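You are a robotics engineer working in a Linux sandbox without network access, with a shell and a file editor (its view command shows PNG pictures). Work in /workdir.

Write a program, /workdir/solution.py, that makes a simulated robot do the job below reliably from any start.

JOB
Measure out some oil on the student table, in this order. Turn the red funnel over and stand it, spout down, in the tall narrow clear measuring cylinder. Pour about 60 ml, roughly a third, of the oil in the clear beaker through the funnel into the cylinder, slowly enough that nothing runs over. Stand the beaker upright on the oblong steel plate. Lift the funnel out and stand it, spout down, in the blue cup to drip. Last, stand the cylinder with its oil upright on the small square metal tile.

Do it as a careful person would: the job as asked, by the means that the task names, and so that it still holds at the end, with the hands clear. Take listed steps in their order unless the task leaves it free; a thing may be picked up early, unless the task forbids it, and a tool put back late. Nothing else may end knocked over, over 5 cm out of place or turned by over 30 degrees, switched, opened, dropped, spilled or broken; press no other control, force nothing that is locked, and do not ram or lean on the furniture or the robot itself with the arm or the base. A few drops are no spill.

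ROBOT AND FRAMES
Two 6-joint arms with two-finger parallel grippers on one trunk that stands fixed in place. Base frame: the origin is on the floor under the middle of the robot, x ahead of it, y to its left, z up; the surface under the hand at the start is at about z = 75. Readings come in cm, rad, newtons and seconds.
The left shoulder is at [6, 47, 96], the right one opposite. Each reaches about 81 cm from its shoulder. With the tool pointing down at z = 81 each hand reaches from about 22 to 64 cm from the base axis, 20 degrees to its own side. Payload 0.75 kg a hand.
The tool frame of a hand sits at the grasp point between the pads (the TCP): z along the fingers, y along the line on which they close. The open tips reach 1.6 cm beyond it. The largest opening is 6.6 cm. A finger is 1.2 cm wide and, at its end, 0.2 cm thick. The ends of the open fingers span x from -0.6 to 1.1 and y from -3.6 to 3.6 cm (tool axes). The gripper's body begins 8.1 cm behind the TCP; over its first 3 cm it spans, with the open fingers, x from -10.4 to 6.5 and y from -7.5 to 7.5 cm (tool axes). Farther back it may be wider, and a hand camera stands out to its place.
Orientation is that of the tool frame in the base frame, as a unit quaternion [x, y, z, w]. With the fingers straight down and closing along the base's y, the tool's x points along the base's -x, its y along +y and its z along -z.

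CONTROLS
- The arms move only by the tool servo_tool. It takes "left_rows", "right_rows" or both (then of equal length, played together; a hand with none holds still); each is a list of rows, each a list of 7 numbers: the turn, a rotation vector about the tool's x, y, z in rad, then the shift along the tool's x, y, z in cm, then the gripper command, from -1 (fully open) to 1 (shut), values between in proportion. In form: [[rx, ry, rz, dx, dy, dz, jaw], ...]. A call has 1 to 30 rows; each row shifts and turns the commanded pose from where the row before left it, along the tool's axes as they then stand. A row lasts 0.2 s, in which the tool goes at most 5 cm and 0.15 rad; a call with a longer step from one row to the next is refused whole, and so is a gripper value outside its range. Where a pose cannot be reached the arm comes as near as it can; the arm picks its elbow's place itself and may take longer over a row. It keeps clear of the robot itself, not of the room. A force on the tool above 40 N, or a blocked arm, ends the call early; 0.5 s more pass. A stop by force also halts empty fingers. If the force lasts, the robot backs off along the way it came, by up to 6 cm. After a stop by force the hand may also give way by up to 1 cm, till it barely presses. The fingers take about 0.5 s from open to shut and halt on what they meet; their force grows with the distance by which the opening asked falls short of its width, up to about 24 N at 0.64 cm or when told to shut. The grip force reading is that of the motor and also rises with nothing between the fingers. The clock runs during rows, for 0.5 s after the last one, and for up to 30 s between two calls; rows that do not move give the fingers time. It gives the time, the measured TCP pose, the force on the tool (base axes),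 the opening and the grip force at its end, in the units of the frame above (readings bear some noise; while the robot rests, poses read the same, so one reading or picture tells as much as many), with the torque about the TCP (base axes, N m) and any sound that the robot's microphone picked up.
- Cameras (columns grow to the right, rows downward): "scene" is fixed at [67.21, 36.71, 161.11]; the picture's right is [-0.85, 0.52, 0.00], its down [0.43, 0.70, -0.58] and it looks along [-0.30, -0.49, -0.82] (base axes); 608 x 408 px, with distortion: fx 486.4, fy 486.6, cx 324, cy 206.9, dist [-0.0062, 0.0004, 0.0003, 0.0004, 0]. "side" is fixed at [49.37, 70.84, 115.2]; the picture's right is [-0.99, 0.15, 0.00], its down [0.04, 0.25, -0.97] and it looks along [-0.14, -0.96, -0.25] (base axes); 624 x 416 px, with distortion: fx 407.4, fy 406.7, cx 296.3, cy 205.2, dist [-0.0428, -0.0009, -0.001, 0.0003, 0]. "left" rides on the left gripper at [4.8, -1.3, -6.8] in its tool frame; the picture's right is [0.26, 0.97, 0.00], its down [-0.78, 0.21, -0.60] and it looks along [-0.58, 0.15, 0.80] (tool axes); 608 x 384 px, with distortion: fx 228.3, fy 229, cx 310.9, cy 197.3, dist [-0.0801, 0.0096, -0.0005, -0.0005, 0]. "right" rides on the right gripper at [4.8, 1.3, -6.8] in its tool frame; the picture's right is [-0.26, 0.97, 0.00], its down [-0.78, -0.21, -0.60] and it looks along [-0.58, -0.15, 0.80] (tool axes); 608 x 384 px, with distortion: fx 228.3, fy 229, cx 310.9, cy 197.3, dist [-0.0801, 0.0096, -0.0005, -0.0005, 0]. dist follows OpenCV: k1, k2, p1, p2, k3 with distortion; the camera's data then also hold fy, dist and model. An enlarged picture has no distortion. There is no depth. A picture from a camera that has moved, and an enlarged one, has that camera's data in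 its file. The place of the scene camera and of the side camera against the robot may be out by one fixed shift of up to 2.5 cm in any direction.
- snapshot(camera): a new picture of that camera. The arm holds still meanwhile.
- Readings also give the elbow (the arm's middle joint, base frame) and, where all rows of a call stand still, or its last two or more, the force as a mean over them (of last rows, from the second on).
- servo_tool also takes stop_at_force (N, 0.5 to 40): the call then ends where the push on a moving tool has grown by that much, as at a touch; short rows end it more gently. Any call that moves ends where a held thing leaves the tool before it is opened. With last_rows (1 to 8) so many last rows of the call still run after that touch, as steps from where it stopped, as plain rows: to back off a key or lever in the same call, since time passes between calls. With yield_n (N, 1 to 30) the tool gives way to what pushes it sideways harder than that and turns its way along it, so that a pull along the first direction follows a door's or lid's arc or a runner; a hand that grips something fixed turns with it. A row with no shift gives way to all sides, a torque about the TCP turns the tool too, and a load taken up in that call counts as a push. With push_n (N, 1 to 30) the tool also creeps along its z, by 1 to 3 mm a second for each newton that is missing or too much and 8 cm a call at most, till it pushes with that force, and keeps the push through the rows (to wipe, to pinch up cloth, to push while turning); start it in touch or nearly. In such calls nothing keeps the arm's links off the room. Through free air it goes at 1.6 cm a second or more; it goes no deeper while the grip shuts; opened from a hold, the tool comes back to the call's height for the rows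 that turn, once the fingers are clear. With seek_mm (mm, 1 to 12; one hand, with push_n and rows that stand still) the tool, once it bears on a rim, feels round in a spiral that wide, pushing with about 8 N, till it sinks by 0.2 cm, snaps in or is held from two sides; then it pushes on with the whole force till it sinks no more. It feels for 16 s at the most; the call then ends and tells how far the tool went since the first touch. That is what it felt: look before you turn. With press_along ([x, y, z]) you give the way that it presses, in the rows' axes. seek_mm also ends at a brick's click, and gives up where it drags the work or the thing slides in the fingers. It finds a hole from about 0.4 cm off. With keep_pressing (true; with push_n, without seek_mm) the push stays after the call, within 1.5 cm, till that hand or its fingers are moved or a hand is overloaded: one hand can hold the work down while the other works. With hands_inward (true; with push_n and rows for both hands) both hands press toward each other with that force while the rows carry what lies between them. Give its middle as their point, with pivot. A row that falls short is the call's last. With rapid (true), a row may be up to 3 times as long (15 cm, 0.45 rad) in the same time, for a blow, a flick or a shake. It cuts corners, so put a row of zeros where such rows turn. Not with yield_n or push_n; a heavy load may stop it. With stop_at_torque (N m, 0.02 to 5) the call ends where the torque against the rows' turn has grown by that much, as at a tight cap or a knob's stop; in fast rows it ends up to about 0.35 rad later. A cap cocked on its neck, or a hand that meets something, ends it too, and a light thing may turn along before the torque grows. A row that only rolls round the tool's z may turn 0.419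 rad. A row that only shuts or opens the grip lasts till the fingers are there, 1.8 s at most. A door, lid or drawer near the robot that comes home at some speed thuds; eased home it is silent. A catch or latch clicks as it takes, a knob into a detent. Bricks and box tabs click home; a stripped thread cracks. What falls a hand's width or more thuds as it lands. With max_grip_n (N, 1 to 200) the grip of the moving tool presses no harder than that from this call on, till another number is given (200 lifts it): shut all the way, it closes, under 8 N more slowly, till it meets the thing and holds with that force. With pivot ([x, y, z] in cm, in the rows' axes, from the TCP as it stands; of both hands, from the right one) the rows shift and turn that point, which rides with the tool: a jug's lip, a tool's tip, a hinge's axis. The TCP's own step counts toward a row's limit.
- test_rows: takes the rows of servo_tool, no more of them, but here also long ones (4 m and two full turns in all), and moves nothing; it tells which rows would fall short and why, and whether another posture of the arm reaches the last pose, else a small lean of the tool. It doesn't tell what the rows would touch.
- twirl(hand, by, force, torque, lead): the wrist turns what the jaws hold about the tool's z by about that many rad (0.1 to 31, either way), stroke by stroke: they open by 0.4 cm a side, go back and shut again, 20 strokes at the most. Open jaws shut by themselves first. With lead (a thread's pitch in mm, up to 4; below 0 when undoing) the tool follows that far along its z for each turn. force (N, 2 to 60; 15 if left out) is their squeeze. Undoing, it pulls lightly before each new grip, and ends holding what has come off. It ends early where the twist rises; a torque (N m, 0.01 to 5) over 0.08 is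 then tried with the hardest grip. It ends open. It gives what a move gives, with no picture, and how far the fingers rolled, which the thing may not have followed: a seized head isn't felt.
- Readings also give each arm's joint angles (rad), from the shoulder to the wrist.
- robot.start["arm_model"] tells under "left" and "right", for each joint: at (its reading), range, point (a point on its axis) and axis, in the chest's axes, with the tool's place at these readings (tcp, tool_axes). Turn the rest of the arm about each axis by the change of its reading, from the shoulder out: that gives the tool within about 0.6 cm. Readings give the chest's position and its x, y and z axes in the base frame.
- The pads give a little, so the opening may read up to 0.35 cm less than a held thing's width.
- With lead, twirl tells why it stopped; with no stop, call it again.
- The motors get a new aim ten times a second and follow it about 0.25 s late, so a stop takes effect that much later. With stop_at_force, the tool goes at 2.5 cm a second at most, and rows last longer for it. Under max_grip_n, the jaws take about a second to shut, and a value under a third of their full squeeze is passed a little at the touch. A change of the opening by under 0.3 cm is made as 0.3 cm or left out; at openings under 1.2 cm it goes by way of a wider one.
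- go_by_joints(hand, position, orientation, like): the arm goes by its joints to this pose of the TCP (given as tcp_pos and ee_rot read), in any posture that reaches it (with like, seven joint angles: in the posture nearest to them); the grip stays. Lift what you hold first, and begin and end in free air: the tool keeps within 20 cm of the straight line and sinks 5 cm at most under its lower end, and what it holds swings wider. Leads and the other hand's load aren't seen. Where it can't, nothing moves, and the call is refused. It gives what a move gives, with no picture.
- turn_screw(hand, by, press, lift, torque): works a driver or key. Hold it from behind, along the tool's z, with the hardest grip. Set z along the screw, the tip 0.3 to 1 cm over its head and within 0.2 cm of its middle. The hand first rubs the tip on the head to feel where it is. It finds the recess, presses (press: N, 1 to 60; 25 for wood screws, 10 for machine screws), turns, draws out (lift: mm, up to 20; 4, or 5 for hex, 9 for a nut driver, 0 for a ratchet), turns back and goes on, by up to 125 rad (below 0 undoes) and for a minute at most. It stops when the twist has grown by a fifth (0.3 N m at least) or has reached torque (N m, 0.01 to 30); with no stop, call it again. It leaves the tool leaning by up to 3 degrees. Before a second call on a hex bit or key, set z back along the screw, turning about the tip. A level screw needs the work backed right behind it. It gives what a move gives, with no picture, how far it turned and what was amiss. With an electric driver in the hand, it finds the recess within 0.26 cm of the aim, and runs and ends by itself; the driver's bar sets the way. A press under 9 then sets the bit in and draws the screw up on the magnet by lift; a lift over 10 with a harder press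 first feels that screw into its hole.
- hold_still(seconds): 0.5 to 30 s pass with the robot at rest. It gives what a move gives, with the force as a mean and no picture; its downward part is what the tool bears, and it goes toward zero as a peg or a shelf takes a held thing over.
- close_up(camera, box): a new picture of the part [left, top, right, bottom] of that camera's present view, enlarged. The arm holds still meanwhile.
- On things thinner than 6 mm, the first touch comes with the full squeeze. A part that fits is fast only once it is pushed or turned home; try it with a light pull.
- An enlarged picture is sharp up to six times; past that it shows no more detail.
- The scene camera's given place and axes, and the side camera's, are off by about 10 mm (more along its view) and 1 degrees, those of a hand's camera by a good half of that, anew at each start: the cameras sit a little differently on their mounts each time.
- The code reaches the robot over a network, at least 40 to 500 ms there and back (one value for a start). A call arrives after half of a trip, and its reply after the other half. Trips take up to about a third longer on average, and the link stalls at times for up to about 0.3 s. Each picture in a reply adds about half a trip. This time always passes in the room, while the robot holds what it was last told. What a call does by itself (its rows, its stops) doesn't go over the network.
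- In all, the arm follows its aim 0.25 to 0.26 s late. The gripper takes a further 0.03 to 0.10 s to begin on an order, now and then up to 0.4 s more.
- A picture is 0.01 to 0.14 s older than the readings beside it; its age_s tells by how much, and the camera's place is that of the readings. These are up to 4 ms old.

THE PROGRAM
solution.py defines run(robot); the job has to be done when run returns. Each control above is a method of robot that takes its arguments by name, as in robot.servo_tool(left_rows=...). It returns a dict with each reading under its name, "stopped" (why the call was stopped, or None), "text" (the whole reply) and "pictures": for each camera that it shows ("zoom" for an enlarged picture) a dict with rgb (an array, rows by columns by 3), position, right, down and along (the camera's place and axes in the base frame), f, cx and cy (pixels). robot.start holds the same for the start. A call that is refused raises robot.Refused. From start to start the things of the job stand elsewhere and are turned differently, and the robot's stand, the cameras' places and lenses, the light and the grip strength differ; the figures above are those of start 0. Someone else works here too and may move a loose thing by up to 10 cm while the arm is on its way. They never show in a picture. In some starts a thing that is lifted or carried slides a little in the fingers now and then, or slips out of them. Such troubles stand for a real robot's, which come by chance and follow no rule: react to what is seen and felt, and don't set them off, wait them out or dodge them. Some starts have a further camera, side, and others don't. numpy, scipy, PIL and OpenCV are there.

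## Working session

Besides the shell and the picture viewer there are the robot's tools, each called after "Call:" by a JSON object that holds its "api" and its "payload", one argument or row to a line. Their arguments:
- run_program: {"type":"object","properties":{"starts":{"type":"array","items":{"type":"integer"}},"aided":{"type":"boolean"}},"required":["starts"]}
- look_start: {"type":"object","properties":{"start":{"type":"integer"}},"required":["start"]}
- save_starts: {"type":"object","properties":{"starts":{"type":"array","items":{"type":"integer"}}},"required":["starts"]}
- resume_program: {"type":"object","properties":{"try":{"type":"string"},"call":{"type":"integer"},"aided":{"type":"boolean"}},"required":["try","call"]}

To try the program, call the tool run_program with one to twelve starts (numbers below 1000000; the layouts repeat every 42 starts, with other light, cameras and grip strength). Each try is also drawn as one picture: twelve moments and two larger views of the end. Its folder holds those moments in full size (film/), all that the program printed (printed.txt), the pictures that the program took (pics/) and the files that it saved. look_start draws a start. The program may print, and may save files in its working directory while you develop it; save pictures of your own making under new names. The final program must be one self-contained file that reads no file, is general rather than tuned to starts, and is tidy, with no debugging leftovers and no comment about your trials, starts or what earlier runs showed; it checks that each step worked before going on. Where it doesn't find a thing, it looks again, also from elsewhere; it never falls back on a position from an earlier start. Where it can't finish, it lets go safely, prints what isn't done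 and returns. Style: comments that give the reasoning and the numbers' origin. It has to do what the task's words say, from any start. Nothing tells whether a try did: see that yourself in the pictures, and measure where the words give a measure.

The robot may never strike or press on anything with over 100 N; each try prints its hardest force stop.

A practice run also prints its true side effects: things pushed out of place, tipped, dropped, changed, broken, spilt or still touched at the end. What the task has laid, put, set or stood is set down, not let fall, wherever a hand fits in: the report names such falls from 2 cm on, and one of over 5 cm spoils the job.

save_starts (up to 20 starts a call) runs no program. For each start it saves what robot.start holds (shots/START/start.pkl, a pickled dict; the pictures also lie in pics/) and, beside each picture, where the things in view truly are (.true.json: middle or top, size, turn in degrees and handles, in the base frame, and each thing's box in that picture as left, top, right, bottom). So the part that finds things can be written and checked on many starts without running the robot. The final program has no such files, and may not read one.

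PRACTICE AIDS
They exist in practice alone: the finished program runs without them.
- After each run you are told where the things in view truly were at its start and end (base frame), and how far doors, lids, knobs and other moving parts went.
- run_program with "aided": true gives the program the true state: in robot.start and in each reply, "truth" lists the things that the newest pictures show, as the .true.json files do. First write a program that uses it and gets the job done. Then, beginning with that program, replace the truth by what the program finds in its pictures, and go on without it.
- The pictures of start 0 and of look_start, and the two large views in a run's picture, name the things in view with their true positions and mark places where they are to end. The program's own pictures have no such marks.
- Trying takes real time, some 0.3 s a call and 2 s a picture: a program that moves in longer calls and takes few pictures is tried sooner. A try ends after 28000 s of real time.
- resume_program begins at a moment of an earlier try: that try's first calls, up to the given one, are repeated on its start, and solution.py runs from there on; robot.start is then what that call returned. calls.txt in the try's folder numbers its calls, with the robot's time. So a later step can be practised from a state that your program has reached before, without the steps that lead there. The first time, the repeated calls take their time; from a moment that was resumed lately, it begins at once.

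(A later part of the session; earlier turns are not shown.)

```bash
cd /workdir; cat src/p4_vision.py
```

```text
# ---------------------------------------------------------------------------
# Seeing: outlines are fitted to edges in the hand cameras' pictures
# ---------------------------------------------------------------------------

def camera_pose(picture):
    u, _, v = np.linalg.svd(np.column_stack([picture["right"], picture["down"], picture["along"]]))
    T = at(picture["position"])
    T[:3, :3] = u @ v
    return T


def sample(image, pixels):
    """Values of a picture at pixel positions (any shape, two numbers each), interpolated."""
    flat = pixels.reshape(-1, pixels.shape[-2], 2).astype(np.float32)
    values = cv2.remap(image, flat[..., 0], flat[..., 1], cv2.INTER_LINEAR, borderMode=cv2.BORDER_CONSTANT)
    return values.reshape(pixels.shape[:-1] + image.shape[2:])


def shades(rgb, weight):
    """Colours as their lightness and, with this weight, two hues that a shadow leaves alone."""
    light = rgb.mean(-1, keepdims=True)
    return np.concatenate([light, rgb @ np.float32([[1, 0.5], [0, -1], [-1, 0.5]]) * (130 * weight / (light + 20))], -1)


def rung(value, ratio):
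    """The nearest power of ratio, so that filtered pictures can be used again."""
    return ratio ** round(np.log(value) / np.log(ratio))


class View:
    """A picture from a hand's camera, with the readings that belong to it."""

    # Change of tint per pixel, as a share of the local brightness, that counts as a clear edge;
    # the grain of the wood and of the cameras stays under a third of it.
    CLEAR_EDGE = 0.045

    def __init__(self, hand, picture, q, openings, mount):
        self.hand, self.q, self.openings = hand, q, openings
        # The arm may have crept a little since its joints were read; the picture's own pose tells.
        self.creep = invert(forward(hand, q[hand])) @ camera_pose(picture) @ invert(mount)
        self.focal = np.array([picture["f"], picture.get("fy", picture["f"])])
        self.centre = np.array([picture["cx"], picture["cy"]])
        self.distortion = picture.get("dist", np.zeros(5))
        self.rgb = np.asarray(picture["rgb"], np.float32)
        self.brightness = cv2.GaussianBlur(self.rgb.mean(2), (0, 0), 4) + 30
        black = cv2.GaussianBlur(self.rgb.max(2), (0, 0), 1) < 42  # nothing but the robot is that dark
        self.clear = 1 - cv2.dilate(black.astype(np.float32), np.ones((3, 3)))

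    def project(self, points):
        """Pixels of points given in the camera's frame."""
        xy = points[..., :2] / np.maximum(points[..., 2:], 0.1)
        x, y = xy[..., 0], xy[..., 1]
        r2 = np.minimum(x * x + y * y, 4.0)
        k1, k2, p1, p2, k3 = self.distortion
        gain = 1 + r2 * (k1 + r2 * (k2 + r2 * k3))
        return np.stack([x * gain + 2 * p1 * x * y + p2 * (r2 + 2 * x * x),
                         y * gain + 2 * p2 * x * y + p1 * (r2 + 2 * y * y)], -1) * self.focal + self.centre

    def inside(self, pixels):
        return np.all((pixels > 3) & (pixels < np.array(self.rgb.shape[1::-1]) - 4), -1)

    def trace(self, T, points, directions):
        """Pixels and inward normals of an outline whose thing has the pose T in the camera's frame."""
        pixels = self.project(apply(T, points))
        along = unit(self.project(apply(T, points + 0.01 * directions)) - pixels)
        return pixels, np.stack([-along[..., 1], along[..., 0]], -1)

    def gradient(self, tint, scale):
        """Slope of a tint over the picture, for edges that many pixels wide, in units of a clear edge."""
        name, rgb = TINTS[tint], cv2.GaussianBlur(self.rgb, (0, 0), 0.9 * scale)
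        if name in MIXES:
            value, clear = rgb @ np.float32(MIXES[name]), self.CLEAR_EDGE * self.brightness
        else:
            # Glass halves the distance to its colour, so an edge is judged by that distance.
            colour, weight = HAZES[name]
            distance = length(shades(rgb, weight) - shades(np.float32(colour), weight))
            value, clear = -distance, 2 * self.CLEAR_EDGE * (distance + 40)
        return np.dstack([cv2.Sobel(value, -1, *way) * (scale / 8 / clear) for way in ((1, 0), (0, 1))])

    @functools.lru_cache(maxsize=20)
    def edge_field(self, tint, blur):
        """Edge directions, weak and strong edges counted alike, spread over blur pixels."""
        slope = self.gradient(tint, 1.0)
        # Each edge is scaled by its own peak, so a strong one gets no wider than a weak one.
        field = slope / np.maximum(cv2.dilate(length(slope), np.ones((7, 7))), 1)[..., None]
        if tint != TINT["black"]:
            field = field * self.clear[..., None]
        return cv2.GaussianBlur(field, (0, 0), blur) * np.float32(np.hypot(1, blur / 1.4))

    def support(self, pixels, normals, tints, blur):
        """For each outline point, about 1 where an edge of its tint runs the right way through it."""
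        total = np.zeros(pixels.shape[:-1], np.float32)
        tints = tints.reshape(-1, tints.shape[-1])[0]
        for tint in np.unique(tints):
            of = tints == tint
            field = self.edge_field(tint, rung(blur, 1.5))
            total[..., of] = np.sum(sample(field, pixels[..., of, :]) * normals[..., of, :], -1)
        return total

    def nearest_edges(self, pixels, normals, tints, reach, scale):
        """Offsets along the normals to the best edge within reach (in scale pixels), and whether there is one."""
        steps, normals = np.arange(-reach - 1, reach + 1.01, 0.5), scale * normals
        lines = pixels[:, None] + steps[:, None] * normals[:, None]
        aside = np.stack([normals[:, 1], -normals[:, 0]], -1)[:, None]
        slope = np.zeros(lines.shape)
        for tint in np.unique(tints):
            of = tints == tint
            gradient = self.gradient(tint, rung(scale, 1.4))
            slope[of] = np.mean([sample(gradient, (lines + k * aside)[of]) for k in (-1.5, 0, 1.5)], 0)
        across = np.sum(slope * normals[:, None], -1) / scale
        before, here, after = across[:, :-2], across[:, 1:-1], across[:, 2:]
        # An edge is a peak of the slope that runs within 35 degrees of the outline.
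        peak = (here >= before) & (here > after) & (here > 0.35) & (here > 0.82 * length(slope[:, 1:-1]))
        merit = peak * np.sqrt(np.abs(here)) * np.exp(-0.5 * (steps[1:-1] / reach) ** 2)
        best = np.arange(len(pixels)), merit.argmax(1)
        bend = np.minimum(before[best] - 2 * here[best] + after[best], -1e-9)
        return steps[1:-1][best[1]] + np.clip(0.25 * (before[best] - after[best]) / bend, -0.5, 0.5), peak[best]


class Fit:
    """The pose of one thing in one picture, from a guess T (camera frame) with the covariance spread."""

    def __init__(self, view, name, fill, T, spread, in_sight):
        self.view, self.name, self.fill, self.guess, self.in_sight = view, name, fill, T, in_sight
        self.change, self.spread = np.zeros(6), spread
        self.seen = self.matched = 0
        self.share = 0.0  # of the outline, the part in sight
        if self.place():
            self.search(spread)
            self.refine(spread)

    @property
    def quality(self):
        """Of the outline in sight, the part that lies on edges."""
        return self.matched / (self.seen + 4)

    @property
    def good(self):
        """On the thing the quality is about 0.8; on bare wood or another thing it stays under 0.5."""
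        return self.share > 0.25 and self.quality > 0.5

    def place(self):
        """Lays the outline at the present estimate; False if too little of it is in sight."""
        T = self.guess @ to_pose(self.change)
        points, directions, tints, shown = outline(self.name, invert(T)[:3, 3], self.fill)
        pixels, normals = self.view.trace(T, points, directions)
        seen, shown = self.in_sight(T, points, shown)
        seen &= self.view.inside(pixels)
        self.seen, self.share = int(seen.sum()), seen.sum() / max(shown.sum(), 1)
        points, self.pixels, self.normals, self.tints = points[seen], pixels[seen], normals[seen], tints[seen]
        if self.seen < 12:
            return False
        nudged = self.guess @ to_pose(self.change + 1e-4 * np.eye(6))
        self.motion = np.moveaxis(self.view.project(apply(nudged, points)) - self.pixels, 0, -1) / 1e-4
        self.across = np.einsum("ni,nij->nj", self.normals, self.motion)
        # The pale wood outshines the edge of a glass, which is seen about 0.7 pixels too far in.
        self.pixels += 0.7 * self.normals * (self.tints == TINT["glass"])[:, None]
        # The shapes are true to about 0.7 mm; seen from near that is more than a pixel.
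        self.tolerance = max(1.0, 0.07 * self.view.focal[0] / np.median(apply(T, points)[:, 2]))
        if self.name in GLASSES:  # their edges are soft and double
            self.tolerance *= 1.4
        return True

    def search(self, prior):
        """Tries poses all over the guess's spread on blurred edges, narrowing down round by round."""
        draws = np.random.default_rng(0).standard_normal((1500, 6))
        draws[0] = 0
        spread, stiffness = prior, np.linalg.inv(prior)
        for _ in range(4):
            scatter = np.sqrt(np.mean(np.sum(self.across @ spread * self.across, 1)))
            if scatter < self.tolerance:
                return
            blur = max(1.0, scatter / 6)
            steps = 1.3 * draws @ np.linalg.cholesky(spread).T
            pixels = self.pixels + np.einsum("nij,kj->kni", self.motion, steps)
            changes = self.change + steps
            score = self.view.support(pixels, self.normals, self.tints, blur).clip(-0.3, 1).mean(1)
            self.change = changes[np.argmax(score - 0.008 * np.sum(changes @ stiffness * changes, 1))]
            spread = np.linalg.inv(np.linalg.inv(spread) + self.across.T @ self.across / (self.seen * blur ** 2))
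            if not self.place():
                return

    def refine(self, prior):
        """Draws the outline onto the nearest edges by robust least squares."""
        stiffness = np.linalg.inv(prior)
        for reach in (4.0, 3.0, 2.0, 2.0):
            if not self.place():
                self.matched = 0
                return
            offsets, found = self.view.nearest_edges(self.pixels, self.normals, self.tints, reach, self.tolerance)
            offsets = offsets * self.tolerance
            step = np.zeros(6)
            for _ in range(3):
                misses = (offsets - self.across @ step) / self.tolerance
                # Neighbouring points share their errors, so six of them count as one of half a tolerance.
                weights = found / (1 + (3 * misses / reach) ** 2) / (6 * (0.5 * self.tolerance) ** 2)
                self.spread = np.linalg.inv(stiffness + self.across.T * weights @ self.across)
                step = self.spread @ (self.across.T @ (weights * offsets) - stiffness @ self.change)
            self.change = self.change + step
        self.hits = found & (np.abs(offsets - self.across @ step) < 1.3 * self.tolerance)
        self.matched = int(self.hits.sum())


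def absent(fits):
    """Whether these fits show that a thing has gone: none finds it, and one has its place in plain sight."""
    return not any(fit.good for fit in fits) and any(fit.share > 0.6 and fit.quality < 0.35 for fit in fits)


# A doubt about a thing's pose is a matrix whose rows are the ways it may be off, as in to_pose.
# These are for 1 cm of doubt about its place: if it stands upright on a level top, and if it is free.
STANDING = np.diag([1.0, 1.0, 0.03, 0.003, 0.003, 0.15])
LOOSE = np.diag([1.0, 1.0, 1.0, 0.16, 0.16, 0.01])
SURE = np.zeros((6, 6))


class World:
    """What is known of the arms' errors and of where the things are, as one Kalman filter.

    The hands truly lie up to 6 degrees from where they are read.  Steady offsets of the joints and
    of the arm's foot explain that to about 2 mm; the rest ("slack") changes with the posture.  Every
    outline that is fitted improves these together with the camera mounts and the things' poses.
    """

    # Standard deviations (rad, cm) that add up to the stated errors of the fingertips and the cameras.
    SLACK = np.array([0.002, 0.003, 0.003, 0.005, 0.005, 0.005])
    DOUBT = {"joints": [0.012, 0.012, 0.015, 0.045, 0.045, 0.045], "slack": SLACK, "foot": [0.5, 0.5, 0.4],
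             "mount": [0.4, 0.4, 0.7, 0.008, 0.008, 0.008]}

    TAB_ANGLES = np.radians(np.arange(0, 360, 7.5))

    def __init__(self, mounts):
        self.mounts = mounts
        self.index, doubts = {}, []
        for key, doubt in [((hand, part), doubt) for hand in HANDS for part, doubt in self.DOUBT.items()] \
                + [(name, np.ones(6)) for name in THINGS]:
            self.index[key] = np.arange(len(doubts), len(doubts) + len(doubt))
            doubts.extend(doubt)
        self.x, self.P = np.zeros(len(doubts)), np.diag(np.square(doubts))
        self.q = {}        # the joint readings that the slack belongs to
        self.anchor = {}   # each thing's pose in the base frame or its holder's, which x then changes
        self.holder = {}
        self.lost = set(THINGS)  # things that have to be looked for
        self.fill = {"beaker": 6.0, "cylinder": 0.0}  # the height of the oil
        self.tab_votes = np.zeros(len(self.TAB_ANGLES))

    # -- poses for a state x (or a stack of states) --

    def offsets(self, hand, x=None):
        x = self.x if x is None else x
        return x[..., self.index[hand, "joints"]] + x[..., self.index[hand, "slack"]]

    def foot(self, hand):
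        return self.x[self.index[hand, "foot"]]

    def tool(self, hand, x=None, view=None):
        x = self.x if x is None else x
        q = (self.q if view is None else view.q)[hand]
        T = at(x[..., self.index[hand, "foot"]]) @ forward(hand, q + self.offsets(hand, x))
        return T @ view.creep if view is not None and view.hand == hand else T

    def camera(self, view, x=None):
        x = self.x if x is None else x
        return self.tool(view.hand, x, view) @ self.mounts[view.hand] @ to_pose(x[..., self.index[view.hand, "mount"]])

    def pose(self, name, x=None, view=None):
        x = self.x if x is None else x
        if name == "fingers":
            return self.tool(view.hand, x, view)
        T = self.anchor[name] @ to_pose(x[..., self.index[name]])
        return self.tool(self.holder[name], x, view) @ T if name in self.holder else T

    def place(self, name):
        return self.pose(name)[:3, 3]

    def in_hand(self, name):
        return self.anchor[name] @ to_pose(self.x[self.index[name]])

    def sliding(self, name):
        """The doubt about a held thing for a slide of 1 cm along the pads, which may also turn it between them."""
        T = self.in_hand(name)
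        # The pads stay on a diameter of a glass, so that can move far only along its own axis.
        along, turning = (0.15, 0.1) if name in GLASSES else (1.0, 0.16)
        ways = to_pose(1e-4 * np.diag([along, 0.1, along, 0.02, turning, 0.02]))
        return np.vstack([to_six(invert(T) @ ways @ T) / 1e-4, [0, 0, 1 - along, 0, 0, 0]])

    def linearise(self, pose_of):
        """A pose that depends on the state, and how it changes with it (in its own frame)."""
        T = pose_of(self.x)
        return T, to_six(invert(T) @ pose_of(self.x + 1e-5 * np.eye(len(self.x)))).T / 1e-5

    # -- changes --

    def arm_at(self, hand, q):
        """Takes new readings; the farther the arm has gone, the less of its slack is still known."""
        keep = np.exp(-np.abs(q - self.q.get(hand, q)).max() / 0.5)
        i = self.index[hand, "slack"]
        self.x[i] *= keep
        self.P[i] *= keep
        self.P[:, i] *= keep
        self.P[i, i] += (1 - keep ** 2) * self.SLACK ** 2
        self.q[hand] = q

    def put(self, name, T, doubt):
        """Starts a thing afresh at the pose T."""
        i = self.index[name]
        self.anchor[name], self.x[i], self.P[i], self.P[:, i] = T, 0, 0, 0
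        self.holder.pop(name, None)
        self.loosen(name, doubt)

    def loosen(self, name, doubt):
        self.P[np.ix_(self.index[name], self.index[name])] += doubt.T @ doubt

    def hand_over(self, name, hand):
        """From now on the thing moves with that hand, or with none."""
        def pose_of(x):
            return self.pose(name, x) if hand is None else invert(self.tool(hand, x)) @ self.pose(name, x)
        i, F = self.index[name], np.eye(len(self.x))
        self.anchor[name], F[i] = self.linearise(pose_of)
        self.x[i], self.P = 0, F @ self.P @ F.T
        self.holder.pop(name, None)
        if hand is not None:
            self.holder[name] = hand

    # -- pictures --

    def sight_test(self, view, name, own_gap=-0.1):
        """A function that tells which outline points of the thing nothing hides in this view."""
        camera, other = self.camera(view), OTHER[view.hand]
        to_tool = invert(self.tool(view.hand, view=view)) @ camera
        arm = arm_spheres(other, view.q[other] + self.offsets(other), view.openings[other])
        arm = moved_spheres(invert(camera) @ at(self.foot(other)), arm + [0, 0, 0, 0.2])
        solids = [(n, invert(self.pose(n, view=view)) @ camera) for n in PROFILE
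                  if n in self.anchor and n not in (name, "cylinder")]

        def in_sight(T, points, shown):
            if name == "fingers":
                return shown.copy(), shown
            points = apply(T, points)
            far, rays = length(points)[:, None], unit(points)

            def along(distances, frame):
                return apply(frame, rays[:, None] * distances[..., None])

            if name == "funnel":  # where red lies before or behind red there is no edge
                shown = shown & (distance_to(name, along(far + np.linspace(-12, 12, 49), invert(T))).min(1) > own_gap)
            seen = shown & ~behind_spheres(points, np.zeros(3), arm)
            for solid, frame in solids:
                middle = rays @ apply(invert(frame), 5 * UP[None])[0]
                distances = np.minimum(middle[:, None] + np.linspace(-8, 8, 25), far)
                seen &= distance_to(solid, along(distances, frame)).min(1) > 0.1
            return seen & ~behind_fingers(to_tool[:3, 3], apply(to_tool, points), view.openings[view.hand]), shown
        return in_sight

    def fit(self, view, name, doubt=SURE):
        """Fits the thing in this view, allowing for that much more doubt about its pose than the filter has."""
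        T, H = self.linearise(lambda x: invert(self.camera(view, x)) @ self.pose(name, x, view))
        spread = H @ self.P @ H.T + doubt.T @ doubt + 1e-8 * np.eye(6)
        fill = view.openings[view.hand] if name == "fingers" else self.fill.get(name, 0.0)
        fit = Fit(view, name, fill, T, spread, self.sight_test(view, name))
        fit.H, fit.prior, fit.doubt = H, spread, doubt
        return fit

    def accept(self, fit):
        if fit.doubt is not SURE:
            self.loosen(fit.name, fit.doubt)
        # The fit's spread is the prior's narrowed by the picture, and its change answers to both.
        told = np.linalg.inv(fit.spread) - np.linalg.inv(fit.prior)
        gain = self.P @ fit.H.T @ np.linalg.inv(np.eye(6) + told @ fit.H @ self.P @ fit.H.T)
        self.x = self.x + gain @ np.linalg.solve(fit.spread, fit.change)
        self.P = self.P - gain @ told @ fit.H @ self.P
        self.P = (self.P + self.P.T) / 2

    def doubts(self, name):
        """How much a thing may have moved since it was last seen, from the likeliest case on."""
        if name in self.holder:
            return [slide * self.sliding(name) for slide in (0.12, 0.5, 1.5, 3.5)]
        if name == "funnel" and self.pose(name)[2, 2] < 0.9:
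            return [0.12 * LOOSE, 0.5 * LOOSE]  # anywhere but on its mouth it may rock
        return [0.06 * STANDING, 0.6 * STANDING]

    def sight(self, views, name):
        """Fits a thing in one or two views with the least doubt that explains them, and learns from the good fits.

        Clutter behind a glass can feign a slide in one view, so a larger doubt has to do clearly better over both.
        """
        x, P, doubts, best = self.x, self.P, self.doubts(name), None
        for doubt, order in itertools.product(doubts, itertools.permutations(views)):
            self.x, self.P, fits = x, P.copy(), []
            for view, allowed in zip(order, (doubt, doubts[0])):
                fits.append(self.fit(view, name, allowed))
                if fits[-1].good:
                    self.accept(fits[-1])
            matched = sum(fit.matched for fit in fits)
            quality = matched / (sum(fit.seen for fit in fits) + 4)
            if best is None or matched > best[0] + 4 and quality > best[1] + 0.12:
                best = matched, quality, fits, self.x, self.P
            if best[1] > 0.75 or max(fit.share for fit in best[2]) < 0.25:
                break
        fits, self.x, self.P = best[2:]
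        for fit in fits:
            if fit.good and name == "funnel":
                self.vote_on_tab(fit.view)
        return fits

    def support(self, views, name, poses, blur, density):
        """For each of many poses of a thing, the mean support for its outline over the views that show it."""
        total, weights = 0.0, 0.0
        for view in views:
            T = invert(self.camera(view)) @ poses
            points, directions, tints, shown = outline(name, invert(T)[:, :3, 3], self.fill.get(name, 0.0), density)
            pixels, normals = view.trace(T, points, directions)
            weight = shown * sample(view.clear, pixels) / shown.sum(1, keepdims=True)
            total += np.sum(view.support(pixels, normals, tints, blur).clip(-0.3, 1) * weight, 1)
            weights += weight.sum(1)
        return total / (weights + 0.2 + 0.1 * len(views))

    def candidates(self, views, name, fallen=False):
        """The likeliest resting poses of a thing, with their support, best first; fallen: the funnel on its side."""
        places = shift(*np.mgrid[20:82:1.0, -42:46:1.0].reshape(2, -1), TABLE)  # all that the arms can reach
        free = np.ones(len(places), bool)
        for other in set(self.anchor) - set(self.holder) - {name}:
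            distance = distance_to(other, apply(invert(self.pose(other)), places[:, :3, 3]))
            if (other in SLAB) == (name in SLAB):
                free &= distance > 2
            elif other in SLAB:
                places[distance < 0.1, 2, 3] += SLAB[other][2]
        # On its side the funnel rests on its rim and its tip, with its axis 22.5 degrees off level.
        rest = shift(z=5.29) @ turn(Y, np.radians(112.5)) if fallen else np.eye(4)
        yaws = {"plate": np.arange(0, 180, 12), "tile": np.arange(0, 90, 15),
                "funnel": np.arange(0, 360, 15) if fallen else [0]}.get(name, [0])
        places, turns = places[free], turn(Z, np.radians(yaws))
        support = np.array([in_parts(lambda poses: self.support(views, name, poses, 2.2, 0.35), places @ T @ rest, 1000)
                            for T in turns])
        poses, support = places @ turns[support.argmax(0)], support.max(0)
        steps = np.arange(-0.75, 0.8, 0.25)
        nudges = np.array([shift(dx, dy) @ turn(Z, yaw) @ rest for dx in steps for dy in steps
                           for yaw in (steps / 6 if len(yaws) > 1 else [0.0])])
        found = []
        for _ in range(4):
            best = poses[support.argmax()]
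            support[length(poses[:, :3, 3] - best[:3, 3]) < 3] = -1
            fine = self.support(views, name, best @ nudges, 1.0, 1.0)
            found.append((fine.max(), best @ nudges[fine.argmax()]))
        return sorted(found, key=lambda candidate: -candidate[0])

    def held_candidates(self, views, name):
        """The same for a held thing that has slipped, and that the pads have caught again, swung about them."""
        # It can drop by up to 7 cm before it is out of the fingers.
        x, z, swing, drop = np.random.default_rng(0).uniform([-1.2, -1.2, -0.8, -1], [1.2, 1.2, 0.8, 7], (8000, 4)).T
        poses = self.tool(self.holder[name]) @ shift(x, 0, z) @ turn(Y, swing) @ self.in_hand(name) @ shift(z=-drop)
        support = in_parts(lambda part: self.support(views, name, part, 1.5, 0.6), poses, 1000)
        found = []
        for _ in range(4):
            best = support.argmax()
            found.append((self.support(views, name, poses[best, None], 1.0, 1.0)[0], poses[best]))
            support[np.hypot(drop - drop[best], 6 * (swing - swing[best])) < 1.5] = -1
        return found

    def gauge_beaker(self, views, spread):
        """Finds how high the oil stands in the beaker, within spread of the height assumed so far."""
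        fills, qualities = self.fill["beaker"] + np.linspace(-spread, spread, 13), []
        for self.fill["beaker"] in fills:
            qualities.append(np.mean([self.fit(view, "beaker").quality for view in views]))
        # A range of heights fits about equally well; its middle is taken.
        self.fill["beaker"] = np.average(fills, weights=np.exp(40 * np.array(qualities)))

    def vote_on_tab(self, view):
        """Notes where around the funnel's mouth there is red beyond the rim, and where there is none."""
        T = invert(self.camera(view)) @ self.pose("funnel", view=view)
        if abs(unit(invert(T)[:3, 3])[2]) < 0.3:  # seen edge on, the tab is too thin to show
            return
        points = ring(TAB_MIDDLE + 0.2, 0.1, self.TAB_ANGLES)[0]
        pixels = view.project(apply(T, points))
        seen = self.sight_test(view, "funnel", 0.4)(T, points, view.inside(pixels))[0]
        colours = sample(view.rgb, pixels[None])[0]  # the wood's red is about 1.3 times its green
        self.tab_votes += seen * np.where(colours[:, 0] > 1.9 * colours[:, 1] + 8, 1, -1)

    def tab_places(self):
        """The angles about the funnel's axis at which its tab may be."""
        best = self.tab_votes.max()
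        return self.TAB_ANGLES[self.tab_votes >= (0.5 * best if best > 0 else best)]


def oil_level(world, before, view, known):
    """The height of the oil in the cylinder, from what has changed since the picture before, when it was known.

    Seen from above, a level splits the cylinder's picture into the oil's side, the oil's top and
    unchanged glass; the best split is the level.
    """
    eye = (invert(world.pose("cylinder")) @ world.camera(view))[:3, 3]
    heights, angles = np.arange(FLOOR, 14.0, 0.05)[:, None], bearing(eye) + np.linspace(-1.1, 1.1, 31)
    front = ring(radius("cylinder", heights) - WALL, heights, angles)[0]
    rays = front - eye
    # A ray that enters the round wall leaves it again after a chord, at this height.
    back = heights - 2 * rays[..., 2] * np.sum(front[..., :2] * rays[..., :2], -1) / np.sum(rays[..., :2] ** 2, -1)
    seen, colours = (back > known) | (known <= FLOOR), []
    for picture in (before, view):  # each has its own exposure and, as the arm creeps, its own pose
        pixels = picture.project(apply(invert(world.camera(picture)) @ world.pose("cylinder"), front))
        logs = np.log(cv2.GaussianBlur(picture.rgb + 20, (0, 0), 2))
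        colours.append(sample(logs, pixels) - np.median(logs[::4, ::4], (0, 1)))
        seen &= picture.inside(pixels)
    # The oil's side turns the picture orange and its top turns it dark: the colours' logarithms fall by
    # 0.3 to 0.7.  Grain and moving shadows change them by about 0.1, so a part counts from 0.2 on.
    change = np.clip(colours[1] - colours[0], -0.7, 0.1)
    seen &= change[..., 1] < 0.1  # where the lamps glare on the oil, nothing can be told

    def score(level):
        parts = seen & (heights < level), seen & (heights >= level) & (back < level)
        return sum(np.sum(change[part].sum(0) ** 2) / (part.sum() + 30) - 0.2 ** 2 * part.sum() for part in parts)
    level = max(LEVELS[LEVELS >= known], key=score, default=known)
    return level if score(level) > 20 else known
```

```bash
cd /workdir; cat src/p6_job.py
```

```text
# ---------------------------------------------------------------------------
# Moving and looking with both arms
# ---------------------------------------------------------------------------

# Hand poses high over the table (x, y toward the hand's side, z, heading, dip) that together show all of it.
OVERLOOKS = [(27, 12, 112, -0.1, 1.25), (48, 27, 110, -1.25, 1.1), (33, 28, 111, -0.7, 0.95)]
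# The plainest things are fitted first: they fix the camera's pose for the faint ones.
PLAINEST_FIRST = ("cup", "funnel", "plate", "tile", "cylinder", "beaker")


def overlook(hand, x, y, z, heading, dip):
    return inverse(hand, shift(x, SIDE[hand] * y, z) @ aim(SIDE[hand] * heading, dip), 1)


class Workplace:
    """The two arms, and what their cameras have shown of the table."""

    def __init__(self, robot):
        self.robot = robot
        readings = dict(robot.start)
        self.arms = {hand: Arm(robot, hand, readings) for hand in HANDS}
        self.world = World({hand: invert(forward(hand, arm.q)) @ camera_pose(robot.start["pictures"][hand])
                            for hand, arm in self.arms.items()})
        self.felt = {}            # each hand's opening when it last shut, or last carried a glass
        self.rechecked = set()    # things that were missed in passing, and then found where they had been
        self.first_places = []    # where the things stood at first
        self.rng = np.random.default_rng(0)
        self.whim = 0.0           # chance added to merits, so that a second try differs from the first
        self.sync()

    # -- moving --

    def sync(self):
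        for hand, arm in self.arms.items():
            self.world.arm_at(hand, arm.q)

    def openings(self):
        return {hand: arm.opening for hand, arm in self.arms.items()}

    def free_hands(self):
        return [hand for hand in HANDS if hand not in self.world.holder.values()]

    def planner(self, hand):
        self.sync()
        return Planner(self.world, hand, self.arms[hand].goal, self.openings(), self.rng)

    def ranked(self, merits):
        """The indices of the choices that can be done at all, best first."""
        merits = merits + self.whim * self.rng.standard_normal(merits.shape)
        order = np.argsort(-merits, axis=None)[:np.isfinite(merits).sum()][:300]
        return list(zip(*np.unravel_index(order, merits.shape)))

    def follow(self, hand, path, pace, settle=None):
        world, arm = self.world, self.arms[hand]
        glass = next((name for name in GLASSES if world.holder.get(name) == hand), None)

        def feel():
            # The glasses taper, so the opening tells when one has slid by more than a centimetre or two.
            last, self.felt[hand] = self.felt[hand], arm.opening
            if abs(arm.opening - last) > 0.08:
                world.lost.add(glass)
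                raise Trouble(f"the {glass} has slid in the fingers")
        arm.follow(path - world.offsets(hand), pace, glass and feel)
        if settle:
            arm.settle(settle)
        self.sync()

    def choose(self, hand, merits, postures):
        """The best choice whose first posture the arm has a way to, and that way, the other arm aside."""
        planner, tried = self.planner(hand), []
        for choice in self.ranked(merits):
            goal = postures[choice][0]
            if len(tried) < 6 and all(travel(goal, other) > 0.6 for other in tried):
                tried.append(goal)
                with contextlib.suppress(Trouble):
                    return choice, planner.way(goal, arms=False)
        raise Trouble(f"the {hand} arm has no way to get there")

    def go(self, hand, q):
        self.follow(hand, self.planner(hand).way(q), 1.0)

    def go_near(self, hand, way, name, pace):
        """Goes along a way that ends near a thing, and sees before the last 15 cm that it and the load are in place."""
        planner = self.planner(hand)
        path = planner.way(way[-1], way[::10])
        places = planner.tool(path)[:, :3, 3]
        far = np.flatnonzero(length(places - places[-1]) > 15)
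        if len(far) and far[-1] > 5:
            self.follow(hand, path[:far[-1]], pace)
            path = path[far[-1]:]
        self.confirm(HANDS, name, *self.world.holder)
        self.follow(hand, path, pace)

    def glide(self, hand, T, pace=0.3, settle=None):
        self.follow(hand, self.planner(hand).line(T), pace, settle)

    def grip(self, hand, opening, rows=3):
        self.arms[hand].grip(opening, rows)
        self.felt[hand] = self.arms[hand].opening
        self.sync()

    def tool(self, hand):
        """The true pose that the tool is being held at."""
        planner = self.planner(hand)
        return planner.tool(planner.start)

    def marks(self, name, T=None):
        """A few points on a thing that a watching hand should see."""
        T = self.world.pose(name) if T is None else T
        if name in SLAB:
            return apply(T, np.array(list(itertools.product((-1, 1), (-1, 1), (1,)))) * SLAB[name])
        return apply(T, np.vstack([ring(r, z, np.arange(4) * np.pi / 2)[0] for z, r in PROFILE[name][[0, -1]]]))

    def watch(self, hand, points, dips, postures=(), way=(), unlike=()):
        """Brings this hand to where it sees the points while the other comes that way and works in these postures.

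        dips bounds how steeply it looks down, and unlike holds places that it has looked from already.
        """
        worker, planner = self.planner(OTHER[hand]), self.planner(hand)
        busy = worker.spheres(np.array([worker.start, *postures]), worker.opening).reshape(-1, 4)
        q, merits = planner.lookouts(points, busy, dips)
        for posture in way[::20]:  # 8 cm from the other's way, it will not force a detour
            gap = gap_between(planner.spheres(q, FULL_OPENING), worker.spheres(posture, FULL_OPENING))
            merits -= np.maximum(8 - gap, 0) / 3
        for place in unlike:
            merits -= np.maximum(25 - length(planner.tool(q)[:, :3, 3] - place), 0) / 3
        for posture in [q[index] for index in self.ranked(merits)[:3]] + [overlook(hand, *OVERLOOKS[-1])]:
            try:
                path = planner.way(posture)
            except Trouble:
                continue
            return self.follow(hand, path, 1.0)
        raise Trouble(f"the {hand} hand finds no place to watch from")

    # -- looking --

    def view(self, hand, picture=None):
        if picture is None:
            picture = self.robot.snapshot(camera=hand)["pictures"][hand]
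        return View(hand, picture, dict(self.world.q), self.openings(), self.world.mounts[hand])

    def look(self, *hands):
        """Takes a picture with each hand and learns from it; gives the things found and those clearly gone."""
        world, views = self.world, [self.view(hand) for hand in hands]
        fits = {name: world.sight(views, name)
                for name in sorted(PLAINEST_FIRST, key=world.holder.__contains__) if name not in world.lost}
        return ({name for name in fits if any(fit.good for fit in fits[name])},
                {name for name in fits if absent(fits[name])})

    def confirm(self, hands, *names):
        """Looks with these hands, and ends the present plan if a named thing is not in its place or any is gone."""
        world = self.world
        places = {name: world.place(name) for name in names}
        found, missing = self.look(*hands)
        if (set(names) | missing) - found and len(hands) == 1:
            found |= self.look(OTHER[hands[0]])[0]
        # A held glass is often hard to make out, so it has to be plainly absent to count as gone.
        gone = (set(names) - set(world.holder) | missing - self.rechecked) - found
        world.lost |= gone
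        if gone:
            raise Trouble(f"not seen in place: {', '.join(sorted(gone))}")
        for name in names:
            if length(world.place(name) - places[name]) > 2:  # ways keep only 3 cm from things
                raise Trouble(f"the {name} has moved")

    def track(self, views, names, least=0.55):
        """Fits these things in pictures taken before, where they are clearly seen."""
        for view in views:
            for hand in HANDS:
                self.world.arm_at(hand, view.q[hand])
            for name in names:
                fit = self.world.fit(view, name)
                if fit.good and fit.quality > least:
                    self.world.accept(fit)
                    if name == "funnel":
                        self.world.vote_on_tab(view)
        self.sync()

    def seat(self, support):
        """The pose of a thing that stands on the middle of a slab, or of the funnel in a vessel."""
        T = at(self.world.place(support))
        return raised(T, SLAB[support][2]) if support in SLAB else raised(T, FUNNEL_REST[support]) @ turn(Y, np.pi)

    def locate(self, views, name, least=0.85):
        """Looks for a thing in these pictures, all over the table or, if it is held, all along the fingers.

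        Support and matched share add up to over 1 on the thing itself, and stay under 0.8 on
        anything else; least is the sum that counts as finding it.
        """
        world, hand = self.world, self.world.holder.get(name)
        last = world.pose(name) if name in world.anchor else None
        known = [] if last is None else [last]
        if hand:
            options = world.held_candidates([view for view in views if view.hand != hand], name)
        else:
            world.anchor.pop(name, None)
            options = world.candidates(views, name)
            if name == "funnel":
                known += [self.seat(vessel) for vessel in FUNNEL_REST if vessel in world.anchor]
                options += world.candidates(views, name, fallen=True)
        options = [(world.support(views, name, T[None], 1.0, 1.0)[0], T) for T in known] + options

        def start_at(T):
            if hand:
                world.put(name, invert(world.tool(hand)) @ T, 0.2 * LOOSE)
                world.holder[name] = hand
                world.loosen(name, 0.5 * world.sliding(name))
            else:
                world.put(name, T, 0.5 * (LOOSE if name == "funnel" else STANDING))

        def merit(option):
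            start_at(option[1])
            fits = [fit for fit in (world.fit(view, name) for view in views) if fit.share > 0.3]
            return option[0] + sum(fit.matched for fit in fits) / (sum(fit.seen for fit in fits) + 30)
        merits = [merit(option) if option[0] > 0.1 else 0.0 for option in options]
        if max(merits) < least:
            world.anchor.pop(name, None)
            if last is not None:
                start_at(last)
            return
        start_at(options[np.argmax(merits)][1])
        if name == "funnel":
            world.tab_votes[:] = 0
        if name == "beaker" and last is None:
            world.gauge_beaker(views, 1.5)
        self.track(views, [name])
        world.lost.discard(name)
        if last is not None and length(world.place(name) - last[:3, 3]) < 1.5:
            self.rechecked.add(name)

    def survey(self):
        """Finds the six things and the arms' errors from pictures taken high over the table."""
        world = self.world
        views = [self.view(hand, self.robot.start["pictures"][hand]) for hand in HANDS]
        for hand, arm in self.arms.items():
            for number, pose in enumerate(OVERLOOKS):
                if number == 0:
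                    arm.jump(overlook(hand, *pose))
                else:
                    arm.follow(overlook(hand, *pose)[None])
                self.sync()
                views.append(self.view(hand))
        self.track(views[:2], ["fingers"])
        # The funnel and the cup are plain to see in single pictures, and then tie the pictures together.
        for name in ("funnel", "cup"):
            found = [world.candidates([view], name)[0] for view in views]
            places = np.array([T[:3, 3] for _, T in found])
            supports = np.array([max(support, 0.01) for support, _ in found])
            agreeing = (length(places[:, None] - places) < 8) * supports ** 3  # 6 degrees at 70 cm are about 8 cm
            weights = agreeing[agreeing.sum(1).argmax()]
            world.put(name, at(weights @ places / weights.sum()), STANDING * [4, 4, 1, 1, 1, 0.01])
        self.track(views + views, ["funnel", "cup"], 0.7)
        for name in PLAINEST_FIRST:
            if name in world.anchor and world.support(views, name, world.pose(name)[None], 1.0, 1.0)[0] > 0.4:
                world.lost.discard(name)
            else:
                self.locate(views, name)
        self.first_places = [world.place(name) for name in THINGS if name not in world.lost]

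    def find_lost(self, views, least):
        world = self.world
        standing = [name for name in PLAINEST_FIRST if name not in world.lost and name not in world.holder]
        self.track(views, standing)
        world.lost |= {name for name in standing if absent([world.fit(view, name) for view in views])}
        for name in ("cup", "plate", "tile", "cylinder", "funnel", "beaker"):  # each after what it may stand on
            if name in world.lost:
                self.locate(views, name, least)

    def look_around(self):
        """Looks for the lost things from where the hands are, and then from new places around where they last were."""
        world = self.world
        self.find_lost([self.view(hand) for hand in HANDS], 1.05)  # two pictures mislead more easily than four
        if not world.lost:
            return

        def whereabouts(name):
            if name in world.holder:
                return self.marks(name, raised(world.pose(name), -3))
            # A thing is moved by 10 cm at the most.  For one never seen, the hands look at the middle of their reach.
            centre = world.place(name) * [1, 1, 0] if name in world.anchor else [48, 4, 0]
            return ring(10.0, TABLE + 4, np.arange(6) * np.pi / 3)[0] + centre
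        points, views = np.vstack([whereabouts(name) for name in sorted(world.lost)]), []
        for hand in self.free_hands():
            places = []
            for _ in range(4 // len(self.free_hands())):
                self.watch(hand, points, (0.5, 1.0), unlike=places)
                places.append(self.tool(hand)[:3, 3])
                views.append(self.view(hand))
        self.find_lost(views, 0.85)
        if world.lost:
            raise Trouble(f"not found: {', '.join(sorted(world.lost))}")
```

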